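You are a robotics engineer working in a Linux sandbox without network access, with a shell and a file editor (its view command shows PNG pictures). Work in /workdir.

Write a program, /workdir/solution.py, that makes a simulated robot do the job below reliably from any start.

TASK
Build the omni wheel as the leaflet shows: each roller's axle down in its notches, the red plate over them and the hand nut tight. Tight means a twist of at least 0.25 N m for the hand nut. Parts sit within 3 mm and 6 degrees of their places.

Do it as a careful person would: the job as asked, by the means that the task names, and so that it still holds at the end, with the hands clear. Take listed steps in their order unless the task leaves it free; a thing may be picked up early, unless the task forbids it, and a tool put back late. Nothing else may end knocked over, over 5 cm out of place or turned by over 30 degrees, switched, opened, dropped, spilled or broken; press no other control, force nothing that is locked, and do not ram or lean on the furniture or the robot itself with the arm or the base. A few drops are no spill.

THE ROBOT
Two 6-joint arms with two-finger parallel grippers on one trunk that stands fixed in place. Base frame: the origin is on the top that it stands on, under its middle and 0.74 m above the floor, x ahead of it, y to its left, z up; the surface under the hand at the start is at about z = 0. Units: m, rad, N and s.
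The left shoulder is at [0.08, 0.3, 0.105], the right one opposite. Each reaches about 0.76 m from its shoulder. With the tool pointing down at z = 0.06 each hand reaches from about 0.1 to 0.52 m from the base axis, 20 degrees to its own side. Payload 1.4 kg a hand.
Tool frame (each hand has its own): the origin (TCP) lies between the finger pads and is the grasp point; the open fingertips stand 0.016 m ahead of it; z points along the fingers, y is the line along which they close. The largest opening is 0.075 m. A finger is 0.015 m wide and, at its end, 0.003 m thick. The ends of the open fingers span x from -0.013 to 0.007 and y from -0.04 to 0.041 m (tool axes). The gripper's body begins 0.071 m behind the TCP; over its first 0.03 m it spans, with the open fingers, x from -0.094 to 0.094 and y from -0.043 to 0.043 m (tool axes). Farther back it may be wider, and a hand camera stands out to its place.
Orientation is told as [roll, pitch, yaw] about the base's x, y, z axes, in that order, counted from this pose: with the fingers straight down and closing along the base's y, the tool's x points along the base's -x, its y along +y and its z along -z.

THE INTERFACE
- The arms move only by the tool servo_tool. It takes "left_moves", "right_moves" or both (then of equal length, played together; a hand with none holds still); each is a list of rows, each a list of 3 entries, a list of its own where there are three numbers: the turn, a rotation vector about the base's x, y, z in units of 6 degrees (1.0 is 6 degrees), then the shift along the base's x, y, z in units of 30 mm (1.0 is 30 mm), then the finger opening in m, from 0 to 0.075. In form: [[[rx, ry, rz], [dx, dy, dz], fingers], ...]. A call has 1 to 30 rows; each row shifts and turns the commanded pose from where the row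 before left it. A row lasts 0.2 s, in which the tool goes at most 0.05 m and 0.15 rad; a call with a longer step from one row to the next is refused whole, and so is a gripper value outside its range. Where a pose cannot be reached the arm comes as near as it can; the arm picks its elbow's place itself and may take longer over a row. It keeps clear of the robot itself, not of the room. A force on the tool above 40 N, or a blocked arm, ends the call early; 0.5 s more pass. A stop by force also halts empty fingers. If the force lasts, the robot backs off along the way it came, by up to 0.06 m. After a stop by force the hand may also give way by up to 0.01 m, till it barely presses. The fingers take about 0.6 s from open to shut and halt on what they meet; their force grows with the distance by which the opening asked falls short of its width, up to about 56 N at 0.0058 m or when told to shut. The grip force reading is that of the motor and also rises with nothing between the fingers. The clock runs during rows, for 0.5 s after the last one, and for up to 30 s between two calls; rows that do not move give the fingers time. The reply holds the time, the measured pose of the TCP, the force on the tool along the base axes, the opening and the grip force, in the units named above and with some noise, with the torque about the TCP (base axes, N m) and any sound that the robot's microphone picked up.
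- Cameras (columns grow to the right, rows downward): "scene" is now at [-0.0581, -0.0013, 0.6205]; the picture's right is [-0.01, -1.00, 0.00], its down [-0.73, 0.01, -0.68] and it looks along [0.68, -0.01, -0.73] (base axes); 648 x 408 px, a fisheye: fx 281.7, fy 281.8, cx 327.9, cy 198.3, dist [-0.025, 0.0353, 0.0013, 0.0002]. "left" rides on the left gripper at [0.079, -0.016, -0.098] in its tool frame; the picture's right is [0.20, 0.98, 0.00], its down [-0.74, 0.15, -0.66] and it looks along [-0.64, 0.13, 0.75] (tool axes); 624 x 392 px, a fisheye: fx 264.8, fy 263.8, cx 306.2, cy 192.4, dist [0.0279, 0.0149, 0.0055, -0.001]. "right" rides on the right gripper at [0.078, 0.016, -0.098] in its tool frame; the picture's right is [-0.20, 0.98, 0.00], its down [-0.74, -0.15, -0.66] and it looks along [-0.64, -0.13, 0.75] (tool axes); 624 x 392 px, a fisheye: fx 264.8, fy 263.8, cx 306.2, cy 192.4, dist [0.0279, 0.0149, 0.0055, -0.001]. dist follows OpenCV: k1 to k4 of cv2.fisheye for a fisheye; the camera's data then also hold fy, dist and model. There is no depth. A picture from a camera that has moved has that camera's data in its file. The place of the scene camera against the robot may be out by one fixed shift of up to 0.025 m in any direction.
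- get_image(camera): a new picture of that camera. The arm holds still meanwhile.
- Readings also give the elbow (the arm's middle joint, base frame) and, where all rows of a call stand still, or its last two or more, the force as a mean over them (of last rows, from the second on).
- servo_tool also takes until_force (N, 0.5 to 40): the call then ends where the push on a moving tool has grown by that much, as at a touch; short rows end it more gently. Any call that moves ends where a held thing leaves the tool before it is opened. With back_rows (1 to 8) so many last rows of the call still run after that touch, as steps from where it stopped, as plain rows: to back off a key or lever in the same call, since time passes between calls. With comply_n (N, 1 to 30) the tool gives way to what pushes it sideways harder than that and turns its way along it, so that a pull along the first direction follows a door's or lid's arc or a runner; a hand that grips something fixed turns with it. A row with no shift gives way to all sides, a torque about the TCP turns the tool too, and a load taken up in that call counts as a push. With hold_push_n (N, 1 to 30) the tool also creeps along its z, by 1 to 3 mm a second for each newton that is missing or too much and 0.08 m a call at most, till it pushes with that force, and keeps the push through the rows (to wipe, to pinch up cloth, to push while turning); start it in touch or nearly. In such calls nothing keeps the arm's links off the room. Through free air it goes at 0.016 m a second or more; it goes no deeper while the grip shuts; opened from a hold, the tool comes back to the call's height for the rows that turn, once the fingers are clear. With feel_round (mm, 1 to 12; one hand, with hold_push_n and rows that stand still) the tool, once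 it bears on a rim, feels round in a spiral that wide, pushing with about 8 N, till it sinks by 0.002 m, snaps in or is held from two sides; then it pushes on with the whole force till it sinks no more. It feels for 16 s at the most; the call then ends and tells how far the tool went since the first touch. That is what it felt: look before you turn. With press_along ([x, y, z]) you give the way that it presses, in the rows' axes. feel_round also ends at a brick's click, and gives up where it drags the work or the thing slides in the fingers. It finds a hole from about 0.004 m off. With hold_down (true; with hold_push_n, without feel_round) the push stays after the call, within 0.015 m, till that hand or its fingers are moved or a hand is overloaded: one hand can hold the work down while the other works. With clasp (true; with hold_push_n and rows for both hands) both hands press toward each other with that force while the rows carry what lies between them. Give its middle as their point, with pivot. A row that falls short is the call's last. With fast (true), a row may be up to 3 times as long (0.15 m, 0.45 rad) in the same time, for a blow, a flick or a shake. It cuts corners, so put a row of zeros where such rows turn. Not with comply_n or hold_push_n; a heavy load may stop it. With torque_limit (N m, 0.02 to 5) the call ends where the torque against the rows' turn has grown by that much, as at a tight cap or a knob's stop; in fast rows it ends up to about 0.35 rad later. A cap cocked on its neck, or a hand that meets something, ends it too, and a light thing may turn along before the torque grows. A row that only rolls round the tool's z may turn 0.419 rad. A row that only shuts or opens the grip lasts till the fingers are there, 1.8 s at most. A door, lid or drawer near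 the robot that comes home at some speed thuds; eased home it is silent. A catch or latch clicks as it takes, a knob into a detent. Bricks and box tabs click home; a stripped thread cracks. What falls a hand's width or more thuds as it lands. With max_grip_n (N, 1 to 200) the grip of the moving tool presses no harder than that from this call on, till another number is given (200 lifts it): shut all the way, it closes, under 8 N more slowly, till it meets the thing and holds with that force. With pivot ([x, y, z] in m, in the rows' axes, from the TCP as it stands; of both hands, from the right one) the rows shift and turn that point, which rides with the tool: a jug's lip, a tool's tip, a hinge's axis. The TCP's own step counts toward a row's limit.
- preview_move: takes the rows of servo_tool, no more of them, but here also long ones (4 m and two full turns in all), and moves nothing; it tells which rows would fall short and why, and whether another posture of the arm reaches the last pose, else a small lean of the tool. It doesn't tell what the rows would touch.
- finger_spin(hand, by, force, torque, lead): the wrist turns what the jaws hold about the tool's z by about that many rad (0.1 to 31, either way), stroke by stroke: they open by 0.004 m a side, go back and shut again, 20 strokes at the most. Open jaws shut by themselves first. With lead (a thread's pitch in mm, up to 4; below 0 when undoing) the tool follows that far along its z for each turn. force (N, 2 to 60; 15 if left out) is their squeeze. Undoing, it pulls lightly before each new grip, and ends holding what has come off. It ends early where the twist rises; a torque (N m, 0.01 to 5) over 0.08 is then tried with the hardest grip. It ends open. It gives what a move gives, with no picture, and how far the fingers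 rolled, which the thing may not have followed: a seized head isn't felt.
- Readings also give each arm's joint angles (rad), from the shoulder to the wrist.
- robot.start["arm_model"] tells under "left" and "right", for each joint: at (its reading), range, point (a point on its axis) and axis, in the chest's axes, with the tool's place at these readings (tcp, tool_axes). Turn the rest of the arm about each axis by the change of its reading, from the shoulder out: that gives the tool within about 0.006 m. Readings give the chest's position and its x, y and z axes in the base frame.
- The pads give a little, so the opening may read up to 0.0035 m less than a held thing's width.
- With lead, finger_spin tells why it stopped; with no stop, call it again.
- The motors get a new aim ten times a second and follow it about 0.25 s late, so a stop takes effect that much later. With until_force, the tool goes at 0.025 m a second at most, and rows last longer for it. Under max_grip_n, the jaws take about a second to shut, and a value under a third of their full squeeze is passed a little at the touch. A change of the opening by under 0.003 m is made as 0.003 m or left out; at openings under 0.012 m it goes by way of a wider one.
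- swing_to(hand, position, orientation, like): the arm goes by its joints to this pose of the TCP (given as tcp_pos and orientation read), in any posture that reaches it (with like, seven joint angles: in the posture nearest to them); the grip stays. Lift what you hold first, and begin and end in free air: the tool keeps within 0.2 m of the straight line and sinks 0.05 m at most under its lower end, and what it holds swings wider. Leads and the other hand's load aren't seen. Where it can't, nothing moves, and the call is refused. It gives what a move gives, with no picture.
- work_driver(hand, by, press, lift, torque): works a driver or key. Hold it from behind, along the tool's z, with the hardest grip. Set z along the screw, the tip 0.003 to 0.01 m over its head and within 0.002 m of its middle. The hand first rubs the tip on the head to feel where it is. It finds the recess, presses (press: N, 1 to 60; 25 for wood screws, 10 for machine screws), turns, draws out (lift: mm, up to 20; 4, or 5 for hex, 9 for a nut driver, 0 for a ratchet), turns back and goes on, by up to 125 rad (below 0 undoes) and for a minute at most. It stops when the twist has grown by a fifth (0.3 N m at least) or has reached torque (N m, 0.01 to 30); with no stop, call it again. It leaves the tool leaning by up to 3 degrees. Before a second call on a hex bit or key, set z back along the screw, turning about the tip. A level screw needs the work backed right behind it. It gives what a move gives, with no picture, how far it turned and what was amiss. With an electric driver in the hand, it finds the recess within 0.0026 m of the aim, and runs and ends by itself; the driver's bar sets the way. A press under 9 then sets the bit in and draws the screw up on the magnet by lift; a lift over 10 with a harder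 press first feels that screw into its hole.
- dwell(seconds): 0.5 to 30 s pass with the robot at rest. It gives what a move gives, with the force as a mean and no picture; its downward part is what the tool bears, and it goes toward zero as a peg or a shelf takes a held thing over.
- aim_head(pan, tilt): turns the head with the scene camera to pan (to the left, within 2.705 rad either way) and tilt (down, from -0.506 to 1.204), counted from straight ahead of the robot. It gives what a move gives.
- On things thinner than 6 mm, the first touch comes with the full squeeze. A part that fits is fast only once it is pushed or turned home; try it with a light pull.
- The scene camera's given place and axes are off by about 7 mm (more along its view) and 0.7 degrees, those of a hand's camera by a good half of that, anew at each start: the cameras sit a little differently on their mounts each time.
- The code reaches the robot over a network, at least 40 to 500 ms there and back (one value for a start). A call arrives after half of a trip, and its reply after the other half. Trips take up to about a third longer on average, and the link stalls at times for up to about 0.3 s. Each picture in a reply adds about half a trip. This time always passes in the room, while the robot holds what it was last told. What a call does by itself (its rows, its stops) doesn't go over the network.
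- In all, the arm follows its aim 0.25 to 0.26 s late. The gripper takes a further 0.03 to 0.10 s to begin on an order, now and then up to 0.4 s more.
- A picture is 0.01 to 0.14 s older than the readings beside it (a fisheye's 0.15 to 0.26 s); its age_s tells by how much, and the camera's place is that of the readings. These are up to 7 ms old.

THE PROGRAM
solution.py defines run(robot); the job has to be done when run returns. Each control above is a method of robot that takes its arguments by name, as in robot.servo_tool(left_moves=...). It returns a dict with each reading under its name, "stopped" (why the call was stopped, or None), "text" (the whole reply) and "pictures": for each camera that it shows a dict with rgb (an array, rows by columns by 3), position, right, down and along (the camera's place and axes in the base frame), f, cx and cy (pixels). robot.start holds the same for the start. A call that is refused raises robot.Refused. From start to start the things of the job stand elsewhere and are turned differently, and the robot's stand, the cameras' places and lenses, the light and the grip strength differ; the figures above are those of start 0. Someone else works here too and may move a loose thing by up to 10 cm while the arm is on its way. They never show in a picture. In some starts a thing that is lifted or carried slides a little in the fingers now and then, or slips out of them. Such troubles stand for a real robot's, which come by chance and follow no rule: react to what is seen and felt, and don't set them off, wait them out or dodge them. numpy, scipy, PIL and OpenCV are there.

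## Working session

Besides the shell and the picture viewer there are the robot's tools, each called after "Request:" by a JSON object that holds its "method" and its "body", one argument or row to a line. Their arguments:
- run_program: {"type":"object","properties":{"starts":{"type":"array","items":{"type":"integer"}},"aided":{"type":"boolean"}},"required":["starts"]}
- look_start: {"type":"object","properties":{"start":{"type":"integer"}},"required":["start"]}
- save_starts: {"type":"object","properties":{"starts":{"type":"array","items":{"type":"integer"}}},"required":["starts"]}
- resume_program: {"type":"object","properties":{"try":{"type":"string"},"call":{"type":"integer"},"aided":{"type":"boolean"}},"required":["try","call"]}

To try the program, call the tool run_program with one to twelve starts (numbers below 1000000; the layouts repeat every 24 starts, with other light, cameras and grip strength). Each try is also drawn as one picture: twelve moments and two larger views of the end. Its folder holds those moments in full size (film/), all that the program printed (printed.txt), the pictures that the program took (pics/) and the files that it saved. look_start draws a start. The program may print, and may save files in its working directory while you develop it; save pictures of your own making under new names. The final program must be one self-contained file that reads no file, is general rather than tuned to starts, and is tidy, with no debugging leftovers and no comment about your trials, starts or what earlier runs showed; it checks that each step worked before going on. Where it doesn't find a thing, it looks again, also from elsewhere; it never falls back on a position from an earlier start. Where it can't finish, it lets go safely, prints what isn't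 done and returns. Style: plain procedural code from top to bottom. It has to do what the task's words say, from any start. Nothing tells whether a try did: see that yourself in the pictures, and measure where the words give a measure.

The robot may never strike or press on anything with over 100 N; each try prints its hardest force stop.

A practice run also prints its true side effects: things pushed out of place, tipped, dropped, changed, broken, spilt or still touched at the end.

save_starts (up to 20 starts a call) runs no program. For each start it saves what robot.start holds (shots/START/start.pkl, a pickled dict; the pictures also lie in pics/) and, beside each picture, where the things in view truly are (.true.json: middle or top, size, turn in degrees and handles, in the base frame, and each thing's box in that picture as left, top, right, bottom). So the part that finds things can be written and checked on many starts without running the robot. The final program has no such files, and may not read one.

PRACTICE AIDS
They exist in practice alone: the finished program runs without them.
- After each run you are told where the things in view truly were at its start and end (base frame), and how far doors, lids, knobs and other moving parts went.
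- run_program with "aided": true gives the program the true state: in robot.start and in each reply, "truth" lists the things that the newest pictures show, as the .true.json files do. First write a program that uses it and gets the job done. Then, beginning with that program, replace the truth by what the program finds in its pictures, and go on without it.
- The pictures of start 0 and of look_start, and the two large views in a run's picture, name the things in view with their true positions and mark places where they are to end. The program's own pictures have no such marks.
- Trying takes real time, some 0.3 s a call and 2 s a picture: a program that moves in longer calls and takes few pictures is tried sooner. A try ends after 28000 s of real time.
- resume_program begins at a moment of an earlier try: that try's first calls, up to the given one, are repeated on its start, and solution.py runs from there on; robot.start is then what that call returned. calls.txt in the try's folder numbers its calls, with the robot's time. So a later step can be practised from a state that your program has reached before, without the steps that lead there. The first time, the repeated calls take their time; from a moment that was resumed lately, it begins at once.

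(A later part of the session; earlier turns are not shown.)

Request:
{"method": "run_program", "body": {
  "starts": [31,30,23,25,33,36,37,42,44,45,43,28],
  "aided": true
}}

```text
start 31: the program ran to its end; ended at 1072 s after 508 calls; force stops 0; side effects: none; picture: runs/026_start31/film.png
truly, at the start (base frame, m): omni wheel hub middle [0.312, -0.253, 0.026], turned 136.0 degrees; rubber roller middle [0.112, -0.081, 0.017], turned -133.0 degrees; rubber roller middle [0.197, -0.031, 0.012], turned -19.0 degrees; rubber roller middle [0.256, -0.392, 0.012], turned -57.0 degrees; rubber roller middle [0.282, -0.125, 0.012], turned 61.0 degrees; rubber roller middle [0.553, -0.437, 0.012], turned -159.0 degrees; rubber roller middle [0.184, -0.488, 0.012], turned -19.0 degrees; rubber roller middle [0.49, -0.309, 0.012], turned 32.0 degrees; rubber roller middle [0.601, -0.536, 0.012], turned 13.0 degrees; clamp plate middle [0.453, -0.58, 0.009], turned 125.0 degrees; hand nut middle [0.15, -0.256, 0.009], turned 84.0 degrees; leaflet middle [0.363, -0.004, 0.133], turned -45.0 degrees; roller rack middle [0.402, -0.397, 0.004], turned -45.0 degrees; roller rack middle [0.098, -0.093, 0.004], turned -45.0 degrees
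truly, at the end (base frame, m): omni wheel hub middle [0.318, -0.255, 0.026], turned 12.0 degrees; rubber roller middle [0.27, -0.223, 0.014], turned 57.0 degrees; rubber roller middle [0.35, -0.206, 0.014], turned 147.0 degrees; rubber roller middle [0.307, -0.198, 0.014], turned -168.0 degrees; rubber roller middle [0.375, -0.242, 0.014], turned -78.0 degrees; rubber roller middle [0.367, -0.286, 0.014], turned 57.0 degrees; rubber roller middle [0.33, -0.311, 0.014], turned -168.0 degrees; rubber roller middle [0.262, -0.267, 0.014], turned -78.0 degrees; rubber roller middle [0.287, -0.303, 0.014], turned -33.0 degrees; clamp plate middle [0.318, -0.255, 0.026], turned 12.0 degrees; hand nut middle [0.318, -0.255, 0.044], turned 96.0 degrees; roller rack middle [0.402, -0.397, 0.004], turned -45.0 degrees; leaflet middle [0.363, -0.004, 0.133], turned -45.0 degrees; roller rack middle [0.098, -0.093, 0.004], turned -45.0 degrees
[508] The wheel is built; the nut took 0.43 N m.

start 30: the program ran to its end; ended at 1894 s after 707 calls; force stops 0; side effects: none; picture: runs/026_start30/film.png
truly, at the start (base frame, m): omni wheel hub middle [0.365, -0.12, 0.026], turned -45.0 degrees; rubber roller middle [0.184, -0.134, 0.012], turned 27.0 degrees; rubber roller middle [0.296, -0.027, 0.012], turned 17.0 degrees; rubber roller middle [-0.014, 0.216, 0.012], turned 99.0 degrees; rubber roller middle [0.105, 0.069, 0.012], turned 173.0 degrees; rubber roller middle [0.441, -0.225, 0.012], turned -99.0 degrees; rubber roller middle [0.595, -0.332, 0.012], turned 6.0 degrees; rubber roller middle [0.301, -0.331, 0.012], turned -146.0 degrees; rubber roller middle [0.233, -0.184, 0.012], turned -117.0 degrees; clamp plate middle [0.674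, -0.438, 0.009], turned 121.0 degrees; hand nut middle [0.224, 0.155, 0.009], turned 124.0 degrees; roller rack middle [0.473, -0.326, 0.004], turned -45.0 degrees; leaflet middle [0.531, 0.063, 0.133], turned -34.0 degrees; roller rack middle [0.169, -0.022, 0.004], turned -45.0 degrees
truly, at the end (base frame, m): omni wheel hub middle [0.365, -0.121, 0.026], turned -45.0 degrees; rubber roller middle [0.323, -0.163, 0.014], turned -46.0 degrees; rubber roller middle [0.366, -0.064, 0.014], turned 0.0 degrees; rubber roller middle [0.024, 0.214, 0.012], turned 86.0 degrees; rubber roller middle [0.406, -0.08, 0.014], turned 135.0 degrees; rubber roller middle [0.422, -0.122, 0.014], turned -91.0 degrees; rubber roller middle [0.406, -0.163, 0.014], turned 45.0 degrees; rubber roller middle [0.306, -0.121, 0.014], turned -90.0 degrees; rubber roller middle [0.324, -0.081, 0.014], turned -135.0 degrees; clamp plate middle [0.674, -0.438, 0.009], turned 121.0 degrees; hand nut middle [0.224, 0.155, 0.009], turned 124.0 degrees; roller rack middle [0.473, -0.326, 0.004], turned -45.0 degrees; roller rack middle [0.169, -0.022, 0.004], turned -45.0 degrees; leaflet middle [0.531, 0.063, 0.133], turned -34.0 degrees
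[707] Not done: 1 rollers are not seated, the plate is not on and the hand nut is not tight.

start 23: the program ran to its end; ended at 806 s after 408 calls; force stops 0; side effects: none; picture: runs/026_start23/film.png
truly, at the start (base frame, m): omni wheel hub middle [0.28, -0.268, 0.026], turned 16.0 degrees; rubber roller middle [0.324, 0.167, 0.012], turned 79.0 degrees; rubber roller middle [0.018, 0.132, 0.012], turned 28.0 degrees; rubber roller middle [0.429, -0.133, 0.012], turned 172.0 degrees; rubber roller middle [0.087, -0.141, 0.012], turned -81.0 degrees; rubber roller middle [0.15, -0.179, 0.012], turned 124.0 degrees; rubber roller middle [0.531, -0.233, 0.012], turned 19.0 degrees; rubber roller middle [0.448, -0.518, 0.012], turned -174.0 degrees; rubber roller middle [0.553, -0.337, 0.012], turned 89.0 degrees; clamp plate middle [0.726, -0.452, 0.009], turned -62.0 degrees; hand nut middle [0.284, -0.052, 0.009], turned -102.0 degrees; roller rack middle [0.432, -0.39, 0.004], turned -28.0 degrees; leaflet middle [0.59, -0.059, 0.133], turned -37.0 degrees; roller rack middle [0.169, -0.022, 0.004], turned -45.0 degrees
truly, at the end (base frame, m): omni wheel hub middle [0.278, -0.266, 0.026], turned -114.0 degrees; rubber roller middle [0.257, -0.211, 0.014], turned -160.0 degrees; rubber roller middle [0.331, -0.245, 0.014], turned -69.0 degrees; rubber roller middle [0.298, -0.32, 0.014], turned 21.0 degrees; rubber roller middle [0.302, -0.213, 0.014], turned 155.0 degrees; rubber roller middle [0.253, -0.318, 0.014], turned -24.0 degrees; rubber roller middle [0.224, -0.242, 0.014], turned -114.0 degrees; rubber roller middle [0.223, -0.286, 0.014], turned 110.0 degrees; rubber roller middle [0.331, -0.289, 0.014],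 turned -115.0 degrees; clamp plate middle [0.278, -0.266, 0.026], turned 156.0 degrees; hand nut middle [0.278, -0.266, 0.044], turned -96.0 degrees; roller rack middle [0.432, -0.39, 0.004], turned -28.0 degrees; leaflet middle [0.59, -0.059, 0.133], turned -37.0 degrees; roller rack middle [0.169, -0.022, 0.004], turned -45.0 degrees
[408] The wheel is built; the nut took 0.46 N m.

start 25: the program ran to its end; ended at 1141 s after 527 calls; force stops 0; side effects: none; picture: runs/026_start25/film.png
truly, at the start (base frame, m): omni wheel hub middle [0.331, -0.255, 0.026], turned 37.0 degrees; rubber roller middle [0.195, -0.333, 0.012], turned 37.0 degrees; rubber roller middle [0.128, 0.072, 0.012], turned 158.0 degrees; rubber roller middle [0.307, -0.101, 0.012], turned -22.0 degrees; rubber roller middle [0.246, -0.047, 0.012], turned -67.0 degrees; rubber roller middle [0.154, -0.246, 0.012], turned -138.0 degrees; rubber roller middle [0.406, -0.18, 0.012], turned -25.0 degrees; rubber roller middle [0.268, -0.498, 0.012], turned 73.0 degrees; rubber roller middle [0.41, -0.507, 0.012], turned 26.0 degrees; clamp plate middle [0.652, -0.438, 0.009], turned 117.0 degrees; hand nut middle [0.088, -0.014, 0.009], turned 125.0 degrees; leaflet middle [0.483, -0.05, 0.133], turned -46.0 degrees; roller rack middle [0.473, -0.397, 0.004], turned -45.0 degrees; roller rack middle [0.169, -0.093, 0.004], turned -45.0 degrees
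truly, at the end (base frame, m): omni wheel hub middle [0.36, -0.275, 0.026], turned 154.0 degrees; rubber roller middle [0.415, -0.256, 0.014], turned 108.0 degrees; rubber roller middle [0.335, -0.328, 0.014], turned -26.0 degrees; rubber roller middle [0.308, -0.25, 0.014], turned 64.0 degrees; rubber roller middle [0.38, -0.33, 0.014], turned 19.0 degrees; rubber roller middle [0.341, -0.22, 0.014], turned 19.0 degrees; rubber roller middle [0.305, -0.295, 0.014], turned 109.0 degrees; rubber roller middle [0.413, -0.3, 0.014], turned -116.0 degrees; rubber roller middle [0.386, -0.223, 0.014], turned 154.0 degrees; clamp plate middle [0.36, -0.275, 0.026], turned -26.0 degrees; hand nut middle [0.36, -0.275, 0.044], turned -150.0 degrees; roller rack middle [0.171, -0.092, 0.004], turned -45.0 degrees; roller rack middle [0.473, -0.397, 0.004], turned -45.0 degrees; leaflet middle [0.483, -0.05, 0.133], turned -46.0 degrees
[527] The wheel is built; the nut took 0.39 N m.

start 33: the program ran to its end; ended at 853 s after 432 calls; force stops 0; side effects: none; picture: runs/026_start33/film.png
truly, at the start (base frame, m): omni wheel hub middle [0.269, -0.307, 0.026], turned -83.0 degrees; rubber roller middle [0.273, -0.015, 0.012], turned -7.0 degrees; rubber roller middle [0.338, -0.182, 0.012], turned 147.0 degrees; rubber roller middle [0.188, -0.079, 0.017], turned 35.0 degrees; rubber roller middle [0.43, -0.206, 0.012], turned -118.0 degrees; rubber roller middle [0.579, -0.24, 0.012], turned -61.0 degrees; rubber roller middle [0.473, -0.112, 0.012], turned -36.0 degrees; rubber roller middle [0.509, -0.182, 0.012], turned 42.0 degrees; rubber roller middle [0.403, -0.43, 0.012], turned -125.0 degrees; clamp plate middle [0.628, -0.536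, 0.009], turned 87.0 degrees; hand nut middle [0.127, 0.089, 0.009], turned 154.0 degrees; roller rack middle [0.508, -0.361, 0.004], turned -45.0 degrees; leaflet middle [0.548, 0.057, 0.133], turned -33.0 degrees; roller rack middle [0.158, -0.073, 0.004], turned -16.0 degrees
truly, at the end (base frame, m): omni wheel hub middle [0.369, -0.084, 0.026], turned -126.0 degrees; rubber roller middle [0.425, -0.075, 0.014], turned -81.0 degrees; rubber roller middle [0.359, -0.027, 0.014], turned 9.0 degrees; rubber roller middle [0.415, -0.118, 0.014], turned -125.0 degrees; rubber roller middle [0.311, -0.094, 0.014], turned 99.0 degrees; rubber roller middle [0.402, -0.037, 0.014], turned 144.0 degrees; rubber roller middle [0.378, -0.142, 0.014], turned -171.0 degrees; rubber roller middle [0.335, -0.132, 0.014], turned -36.0 degrees; rubber roller middle [0.321, -0.051, 0.014], turned -126.0 degrees; clamp plate middle [0.369, -0.084, 0.026], turned 54.0 degrees; hand nut middle [0.369, -0.084, 0.044], turned 0.0 degrees; roller rack middle [0.508, -0.361, 0.004], turned -45.0 degrees; roller rack middle [0.157, -0.073, 0.004], turned -16.0 degrees; leaflet middle [0.548, 0.057, 0.133], turned -33.0 degrees
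[432] The wheel is built; the nut took 0.46 N m.

start 36: the program ran to its end; ended at 902 s after 424 calls; force stops 0; side effects: none; picture: runs/026_start36/film.png
truly, at the start (base frame, m): omni wheel hub middle [0.27, -0.339, 0.026], turned 52.0 degrees; rubber roller middle [0.211, 0.021, 0.012], turned 95.0 degrees; rubber roller middle [0.149, -0.24, 0.012], turned -97.0 degrees; rubber roller middle [0.447, -0.224, 0.012], turned -172.0 degrees; rubber roller middle [0.36, -0.185, 0.012], turned -141.0 degrees; rubber roller middle [0.305, -0.215, 0.012], turned 46.0 degrees; rubber roller middle [0.594, -0.282, 0.012], turned 8.0 degrees; rubber roller middle [0.493, -0.506, 0.012], turned -174.0 degrees; rubber roller middle [0.48, -0.405, 0.017], turned 178.0 degrees; clamp plate middle [0.61, -0.584, 0.009], turned 32.0 degrees; hand nut middle [0.092, 0.048, 0.009], turned -106.0 degrees; leaflet middle [0.496, 0.004, 0.133], turned -56.0 degrees; roller rack middle [0.473, -0.397, 0.004], turned -45.0 degrees; roller rack middle [0.169, -0.093, 0.004], turned -45.0 degrees
truly, at the end (base frame, m): omni wheel hub middle [0.267, -0.342, 0.026], turned -98.0 degrees; rubber roller middle [0.209, -0.333, 0.014], turned -99.0 degrees; rubber roller middle [0.324, -0.349, 0.014], turned 82.0 degrees; rubber roller middle [0.259, -0.399, 0.014], turned -8.0 degrees; rubber roller middle [0.22, -0.376, 0.014], turned 127.0 degrees; rubber roller middle [0.232, -0.295, 0.014], turned -143.0 degrees; rubber roller middle [0.301, -0.388, 0.014], turned -143.0 degrees; rubber roller middle [0.313, -0.306, 0.014], turned -53.0 degrees; rubber roller middle [0.275, -0.284, 0.014], turned -8.0 degrees; clamp plate middle [0.267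, -0.342, 0.026], turned -98.0 degrees; hand nut middle [0.267, -0.342, 0.044], turned 107.0 degrees; roller rack middle [0.473, -0.398, 0.004], turned -45.0 degrees; roller rack middle [0.169, -0.093, 0.004], turned -45.0 degrees; leaflet middle [0.496, 0.004, 0.133], turned -56.0 degrees
[424] The wheel is built; the nut took 0.43 N m.

start 37: the program ran to its end; ended at 971 s after 449 calls; force stops 0; side effects: none; picture: runs/026_start37/film.png
truly, at the start (base frame, m): omni wheel hub middle [0.188, -0.052, 0.026], turned 31.0 degrees; rubber roller middle [0.438, 0.279, 0.012], turned -174.0 degrees; rubber roller middle [0.35, 0.048, 0.012], turned -6.0 degrees; rubber roller middle [0.27, 0.434, 0.012], turned 167.0 degrees; rubber roller middle [0.056, 0.09, 0.012], turned 126.0 degrees; rubber roller middle [0.228, -0.32, 0.012], turned 120.0 degrees; rubber roller middle [0.365, -0.122, 0.012], turned 91.0 degrees; rubber roller middle [0.331, -0.059, 0.012], turned 130.0 degrees; rubber roller middle [0.395, -0.286, 0.012], turned 105.0 degrees; clamp plate middle [0.364, -0.422, 0.009], turned 73.0 degrees; hand nut middle [0.445, 0.408, 0.009], turned 129.0 degrees; roller rack middle [0.342, 0.18, 0.004], turned -111.0 degrees; roller rack middle [0.254, -0.215, 0.004], turned -90.0 degrees; leaflet middle [0.567, -0.005, 0.133], turned -83.0 degrees
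truly, at the end (base frame, m): omni wheel hub middle [0.201, -0.055, 0.026], turned -149.0 degrees; rubber roller middle [0.23, -0.106, 0.014], turned 31.0 degrees; rubber roller middle [0.171, -0.006, 0.014], turned -150.0 degrees; rubber roller middle [0.25, -0.026, 0.014], turned -59.0 degrees; rubber roller middle [0.144, -0.041, 0.014], turned -105.0 degrees; rubber roller middle [0.215, 0.001, 0.014], turned -15.0 degrees; rubber roller middle [0.151, -0.085, 0.014], turned -59.0 degrees; rubber roller middle [0.186, -0.112, 0.014], turned -15.0 degrees; rubber roller middle [0.256, -0.07, 0.014], turned -104.0 degrees; clamp plate middle [0.201, -0.055, 0.026], turned 31.0 degrees; hand nut middle [0.201, -0.055, 0.044], turned 31.0 degrees; roller rack middle [0.254, -0.215, 0.004], turned -90.0 degrees; leaflet middle [0.567, -0.005, 0.133], turned -83.0 degrees; roller rack middle [0.342, 0.18, 0.004], turned -111.0 degrees
[449] The wheel is built; the nut took 0.46 N m.

start 42: the program ran to its end; ended at 1108 s after 444 calls; force stops 0; side effects: none; picture: runs/026_start42/film.png
truly, at the start (base frame, m): omni wheel hub middle [0.332, -0.197, 0.026], turned -46.0 degrees; rubber roller middle [0.089, 0.041, 0.012], turned 172.0 degrees; rubber roller middle [0.368, -0.085, 0.012], turned -149.0 degrees; rubber roller middle [0.201, 0.152, 0.012], turned -39.0 degrees; rubber roller middle [0.402, -0.273, 0.012], turned -38.0 degrees; rubber roller middle [0.224, -0.244, 0.012], turned 87.0 degrees; rubber roller middle [0.625, -0.319, 0.012], turned -117.0 degrees; rubber roller middle [0.253, -0.32, 0.012], turned -122.0 degrees; rubber roller middle [0.326, -0.425, 0.012], turned -130.0 degrees; clamp plate middle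 [0.726, -0.392, 0.009], turned 39.0 degrees; hand nut middle [0.281, 0.054, 0.009], turned 50.0 degrees; roller rack middle [0.473, -0.326, 0.004], turned -45.0 degrees; leaflet middle [0.615, -0.03, 0.133], turned -56.0 degrees; roller rack middle [0.169, -0.022, 0.004], turned -45.0 degrees
truly, at the end (base frame, m): omni wheel hub middle [0.34, -0.2, 0.026], turned 169.0 degrees; rubber roller middle [0.351, -0.144, 0.014], turned -12.0 degrees; rubber roller middle [0.396, -0.212, 0.014], turned 78.0 degrees; rubber roller middle [0.328, -0.257, 0.014], turned 168.0 degrees; rubber roller middle [0.307, -0.152, 0.014], turned -147.0 degrees; rubber roller middle [0.388, -0.169, 0.014], turned -56.0 degrees; rubber roller middle [0.371, -0.249, 0.014], turned -147.0 degrees; rubber roller middle [0.283, -0.189, 0.014], turned 78.0 degrees; rubber roller middle [0.291, -0.232, 0.014], turned 123.0 degrees; clamp plate middle [0.34, -0.2, 0.026], turned -11.0 degrees; hand nut middle [0.34, -0.2, 0.044], turned -97.0 degrees; roller rack middle [0.473, -0.326, 0.004], turned -45.0 degrees; roller rack middle [0.169, -0.022, 0.004], turned -45.0 degrees
[444] The wheel is built; the nut took 0.46 N m.

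start 44: the program ran to its end; ended at 1017 s after 501 calls; force stops 0; side effects: none; picture: runs/026_start44/film.png
truly, at the start (base frame, m): omni wheel hub middle [0.432, -0.24, 0.026], turned 136.0 degrees; rubber roller middle [0.296, -0.092, 0.012], turned 165.0 degrees; rubber roller middle [0.275, -0.328, 0.012], turned 60.0 degrees; rubber roller middle [0.1, -0.113, 0.017], turned 68.0 degrees; rubber roller middle [0.1, 0.104, 0.012], turned -127.0 degrees; rubber roller middle [0.396, -0.406, 0.012], turned -58.0 degrees; rubber roller middle [0.311, -0.19, 0.012], turned -85.0 degrees; rubber roller middle [0.25, -0.253, 0.012], turned -25.0 degrees; rubber roller middle [0.572, -0.267, 0.012], turned -30.0 degrees; clamp plate middle [0.591, -0.605, 0.009], turned -160.0 degrees; hand nut middle [0.185, 0.01, 0.009], turned 15.0 degrees; roller rack middle [0.507, -0.369, 0.004], turned -46.0 degrees; leaflet middle [0.535, -0.064, 0.133], turned -48.0 degrees; roller rack middle [0.12, -0.127, 0.004], turned -14.0 degrees
truly, at the end (base frame, m): omni wheel hub middle [0.436, -0.243, 0.026], turned -80.0 degrees; rubber roller middle [0.483, -0.276, 0.014], turned -125.0 degrees; rubber roller middle [0.426, -0.186, 0.014], turned -170.0 degrees; rubber roller middle [0.402, -0.291, 0.014], turned 145.0 degrees; rubber roller middle [0.388, -0.209, 0.014], turned -125.0 degrees; rubber roller middle [0.469, -0.195, 0.014], turned 144.0 degrees; rubber roller middle [0.493, -0.233, 0.014], turned 100.0 degrees; rubber roller middle [0.446, -0.3, 0.014], turned -170.0 degrees; rubber roller middle [0.378, -0.253, 0.014], turned 101.0 degrees; clamp plate middle [0.436, -0.243, 0.026], turned 10.0 degrees; hand nut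 middle [0.436, -0.243, 0.044], turned -59.0 degrees; roller rack middle [0.507, -0.369, 0.004], turned -46.0 degrees; roller rack middle [0.119, -0.127, 0.004], turned -14.0 degrees; leaflet middle [0.535, -0.064, 0.133], turned -48.0 degrees
[501] The wheel is built; the nut took 0.39 N m.

start 45: the program ran to its end; ended at 1192 s after 568 calls; force stops 0; side effects: none; picture: runs/026_start45/film.png
truly, at the start (base frame, m): omni wheel hub middle [0.272, -0.078, 0.026], turned 113.0 degrees; rubber roller middle [0.183, 0.246, 0.012], turned -50.0 degrees; rubber roller middle [0.254, 0.226, 0.012], turned 125.0 degrees; rubber roller middle [0.395, 0.154, 0.012], turned -140.0 degrees; rubber roller middle [0.135, 0.032, 0.012], turned 178.0 degrees; rubber roller middle [0.102, -0.111, 0.012], turned 84.0 degrees; rubber roller middle [0.258, -0.22, 0.012], turned 7.0 degrees; rubber roller middle [0.435, -0.323, 0.012], turned 144.0 degrees; rubber roller middle [0.047, -0.11, 0.012], turned 52.0 degrees; clamp plate middle [0.258, -0.548, 0.009], turned -108.0 degrees; hand nut middle [0.323, 0.265, 0.009], turned -149.0 degrees; roller rack middle [0.254, -0.315, 0.004], turned -90.0 degrees; roller rack middle [0.254, 0.115, 0.004], turned -90.0 degrees; leaflet middle [0.574, -0.014, 0.133], turned -103.0 degrees
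truly, at the end (base frame, m): omni wheel hub middle [0.283, -0.08, 0.026], turned 12.0 degrees; rubber roller middle [0.295, -0.136, 0.014], turned -168.0 degrees; rubber roller middle [0.332, -0.111, 0.014], turned 58.0 degrees; rubber roller middle [0.252, -0.128, 0.014], turned 147.0 degrees; rubber roller middle [0.271, -0.023, 0.014], turned -168.0 degrees; rubber roller middle [0.314, -0.032, 0.014], turned -33.0 degrees; rubber roller middle [0.226, -0.092, 0.014], turned -78.0 degrees; rubber roller middle [0.235, -0.049, 0.014], turned 57.0 degrees; rubber roller middle [0.339, -0.067, 0.014], turned -78.0 degrees; clamp plate middle [0.283, -0.08, 0.026], turned -168.0 degrees; hand nut middle [0.283, -0.08, 0.044], turned 159.0 degrees; roller rack middle [0.254, -0.315, 0.004], turned -90.0 degrees; leaflet middle [0.574, -0.014, 0.133], turned -103.0 degrees; roller rack middle [0.254, 0.115, 0.004], turned -90.0 degrees
[568] The wheel is built; the nut took 0.45 N m.

start 43: the program ran to its end; ended at 942 s after 442 calls; force stops 0; side effects: none; picture: runs/026_start43/film.png
truly, at the start (base frame, m): omni wheel hub middle [0.36, -0.114, 0.026], turned -126.0 degrees; rubber roller middle [0.232, 0.069, 0.012], turned -18.0 degrees; rubber roller middle [0.189, 0.176, 0.012], turned 22.0 degrees; rubber roller middle [0.326, 0.119, 0.012], turned -115.0 degrees; rubber roller middle [0.393, -0.286, 0.012], turned 107.0 degrees; rubber roller middle [0.462, -0.19, 0.012], turned 20.0 degrees; rubber roller middle [0.289, -0.207, 0.012], turned -179.0 degrees; rubber roller middle [0.445, -0.504, 0.012], turned -149.0 degrees; rubber roller middle [0.339, -0.36, 0.012], turned -159.0 degrees; clamp plate middle [0.681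, -0.467, 0.009], turned 8.0 degrees; hand nut middle [0.275, 0.045, 0.009], turned 102.0 degrees; roller rack middle [0.508, -0.361, 0.004], turned -45.0 degrees; roller rack middle [0.157, -0.081, 0.004], turned -19.0 degrees; leaflet middle [0.649, -0.043, 0.133], turned -43.0 degrees
truly, at the end (base frame, m): omni wheel hub middle [0.361, -0.116, 0.026], turned 105.0 degrees; rubber roller middle [0.411, -0.145, 0.014], turned -120.0 degrees; rubber roller middle [0.417, -0.101, 0.014], turned -75.0 degrees; rubber roller middle [0.332, -0.166, 0.014], turned 150.0 degrees; rubber roller middle [0.375, -0.172, 0.014], turned 15.0 degrees; rubber roller middle [0.311, -0.087, 0.014], turned -120.0 degrees; rubber roller middle [0.346, -0.06, 0.014], turned 15.0 degrees; rubber roller middle [0.39, -0.066, 0.014], turned 150.0 degrees; rubber roller middle [0.305, -0.131, 0.014], turned 105.0 degrees; clamp plate middle [0.361, -0.116, 0.026], turned -75.0 degrees; hand nut middle [0.361, -0.116, 0.044], turned 110.0 degrees; roller rack middle [0.508, -0.361, 0.004], turned -45.0 degrees; roller rack middle [0.157, -0.081, 0.004], turned -19.0 degrees; leaflet middle [0.649, -0.043, 0.133], turned -43.0 degrees
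[442] The wheel is built; the nut took 0.43 N m.

start 28: the program ran to its end; ended at 931 s after 440 calls; force stops 0; side effects: none; picture: runs/026_start28/film.png
truly, at the start (base frame, m): omni wheel hub middle [0.385, -0.181, 0.026], turned -33.0 degrees; rubber roller middle [0.297, 0.124, 0.012], turned 119.0 degrees; rubber roller middle [0.263, -0.246, 0.012], turned 106.0 degrees; rubber roller middle [0.139, -0.206, 0.012], turned 36.0 degrees; rubber roller middle [0.252, -0.111, 0.012], turned 58.0 degrees; rubber roller middle [0.366, -0.036, 0.012], turned -64.0 degrees; rubber roller middle [0.431, -0.552, 0.012], turned -62.0 degrees; rubber roller middle [0.312, -0.418, 0.012], turned -71.0 degrees; rubber roller middle [0.548, -0.219, 0.012], turned 95.0 degrees; clamp plate middle [0.671, -0.386, 0.009], turned 169.0 degrees; hand nut middle [0.123, 0.204, 0.009], turned -68.0 degrees; roller rack middle [0.473, -0.326, 0.004], turned -45.0 degrees; leaflet middle [0.613, -0.005, 0.133], turned -42.0 degrees; roller rack middle [0.169, -0.022, 0.004], turned -45.0 degrees
truly, at the end (base frame, m): omni wheel hub middle [0.396, -0.192, 0.026], turned 171.0 degrees; rubber roller middle [0.339, -0.183, 0.014], turned -100.0 degrees; rubber roller middle [0.443, -0.159, 0.014], turned -54.0 degrees; rubber roller middle [0.429, -0.24, 0.014], turned -144.0 degrees; rubber roller middle [0.453, -0.202, 0.014], turned -100.0 degrees; rubber roller middle [0.349, -0.226, 0.014], turned 125.0 degrees; rubber roller middle [0.362, -0.145, 0.014], turned -145.0 degrees; rubber roller middle [0.406, -0.135, 0.014], turned 171.0 degrees; rubber roller middle [0.386, -0.249, 0.014], turned -9.0 degrees; clamp plate middle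 [0.396, -0.192, 0.026], turned 81.0 degrees; hand nut middle [0.396, -0.192, 0.044], turned -169.0 degrees; roller rack middle [0.473, -0.326, 0.004], turned -45.0 degrees; roller rack middle [0.169, -0.022, 0.004], turned -45.0 degrees
[440] The wheel is built; the nut took 0.46 N m.
```

```bash
cd /workdir && ls && ls runs | tail -15 && dev/S '026*'
```

```text
__pycache__
build.sh
dev
pics
runs
shots
solution.py
src
src_v1
src_v2
src_v3
start0
023_start8
024_start6
025_start8
026_start23
026_start25
026_start28
026_start30
026_start31
026_start33
026_start36
026_start37
026_start42
026_start43
026_start44
026_start45
== 23:    (18) -1 3 -5 -2   (9) 6 8 20 45   (3) 30 45
== 25: [266] the nut is not where it was last seen; [446] the nut is not on the stud; 
   (18) 6 1 -3 2   (10) 4 4 15 38   (2) 38   (3) 29 43   (7) 34 35 36 43   (4) 20 37 39   (4) 18 25 38
== 28:    (18) -3 0 -6 -5   (13) 5 21 29 43   (3) 34 46
== 30: [193] the left arm fell short by 26 mm; [212] the left arm fell short by 25 mm; [258] the right arm fell short by 30 mm; [281] the left arm fell short by 23 mm; [304] the left arm fell short by 29 mm; [323] the left arm fell short by 26 mm; [346] the right arm fell short by 29 mm; [354] Looking again: the right arm fell short by 462 mm; [377] the left arm fell short by 19 mm; [401] the right arm fell short by 44 mm; [406] the right arm fell short by 22 mm; [424] the left arm fell short by 23 mm; [441] the left arm fell short by 25 mm; [465] the right arm fell short by 44 mm; [470] the right arm fell short by 22 mm; [517] no loose roller is to be found within reach; [707] Not done: 1 rollers are not seated, the plate is not on and the hand nut is not tight.; 

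== 31: [303] the right arm fell short by 30 mm; [320] the right arm fell short by 15 mm; 
   (18) 1 -2 -2 -3   (18) 4 2 3 2   (9) 5 11 25 43   (3) 30 38
== 33:    (18) -4 1 1 1   (9) 2 18 37 46   (3) 20 43
== 36:    (18) -2 -2 -1 -9   (12) -3 12 32 43   (2) 40
== 37:    (18) 1 -5 -3 -1   (15) 10 25 36 46   (3) 30 41
== 42:    (18) -4 -4 -4 -2   (12) 7 29 36 46   (3) 25 38
== 43:    (18) 3 -1 0 1   (18) 0 3 1 2   (10) 5 9 27 38   (3) 32 43
== 44: [278] the nut could not be lined up with its place; 
   (19) 21 36 35 39   (3) 29 39
== 45: [290] no loose roller is to be found within reach; 
   (18) 0 2 -0 3   (7) 2 9 26 44   (3) 32 38
026_start23 14 turns 5.46 final z 43.88..43.99 seen [33.6 33.3 33.3] minfit 0.72
026_start25 24 turns 5.50 final z 43.92..43.99 seen [33.2 33.1 33.4] minfit 0.56
026_start28 14 turns 5.47 final z 43.92..43.97 seen [33.8 33.5 33.4] minfit 0.56
026_start31 14 turns 5.47 final z 43.97..44.05 seen [33.6 33.5 33.6] minfit 0.61
026_start33 14 turns 5.52 final z 43.84..44.02 seen [33.7 33.5 33.6] minfit 0.57
026_start36 14 turns 5.46 final z 43.93..44.05 seen [33.6 33.2 33. ] minfit 0.64
026_start37 14 turns 5.48 final z 43.84..43.98 seen [34.  33.5 33.7] minfit 0.69
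026_start42 14 turns 5.49 final z 43.95..43.99 seen [33.6 33.4 33.2] minfit 0.71
026_start43 14 turns 5.48 final z 43.92..43.97 seen [33.5 33.3 33.4] minfit 0.57
026_start44 14 turns 5.52 final z 43.90..44.04 seen [34.1 33.5 32.9] minfit 0.56
026_start45 14 turns 5.47 final z 43.88..44.07 seen [33.7 33.9 33.7] minfit 0.69
```

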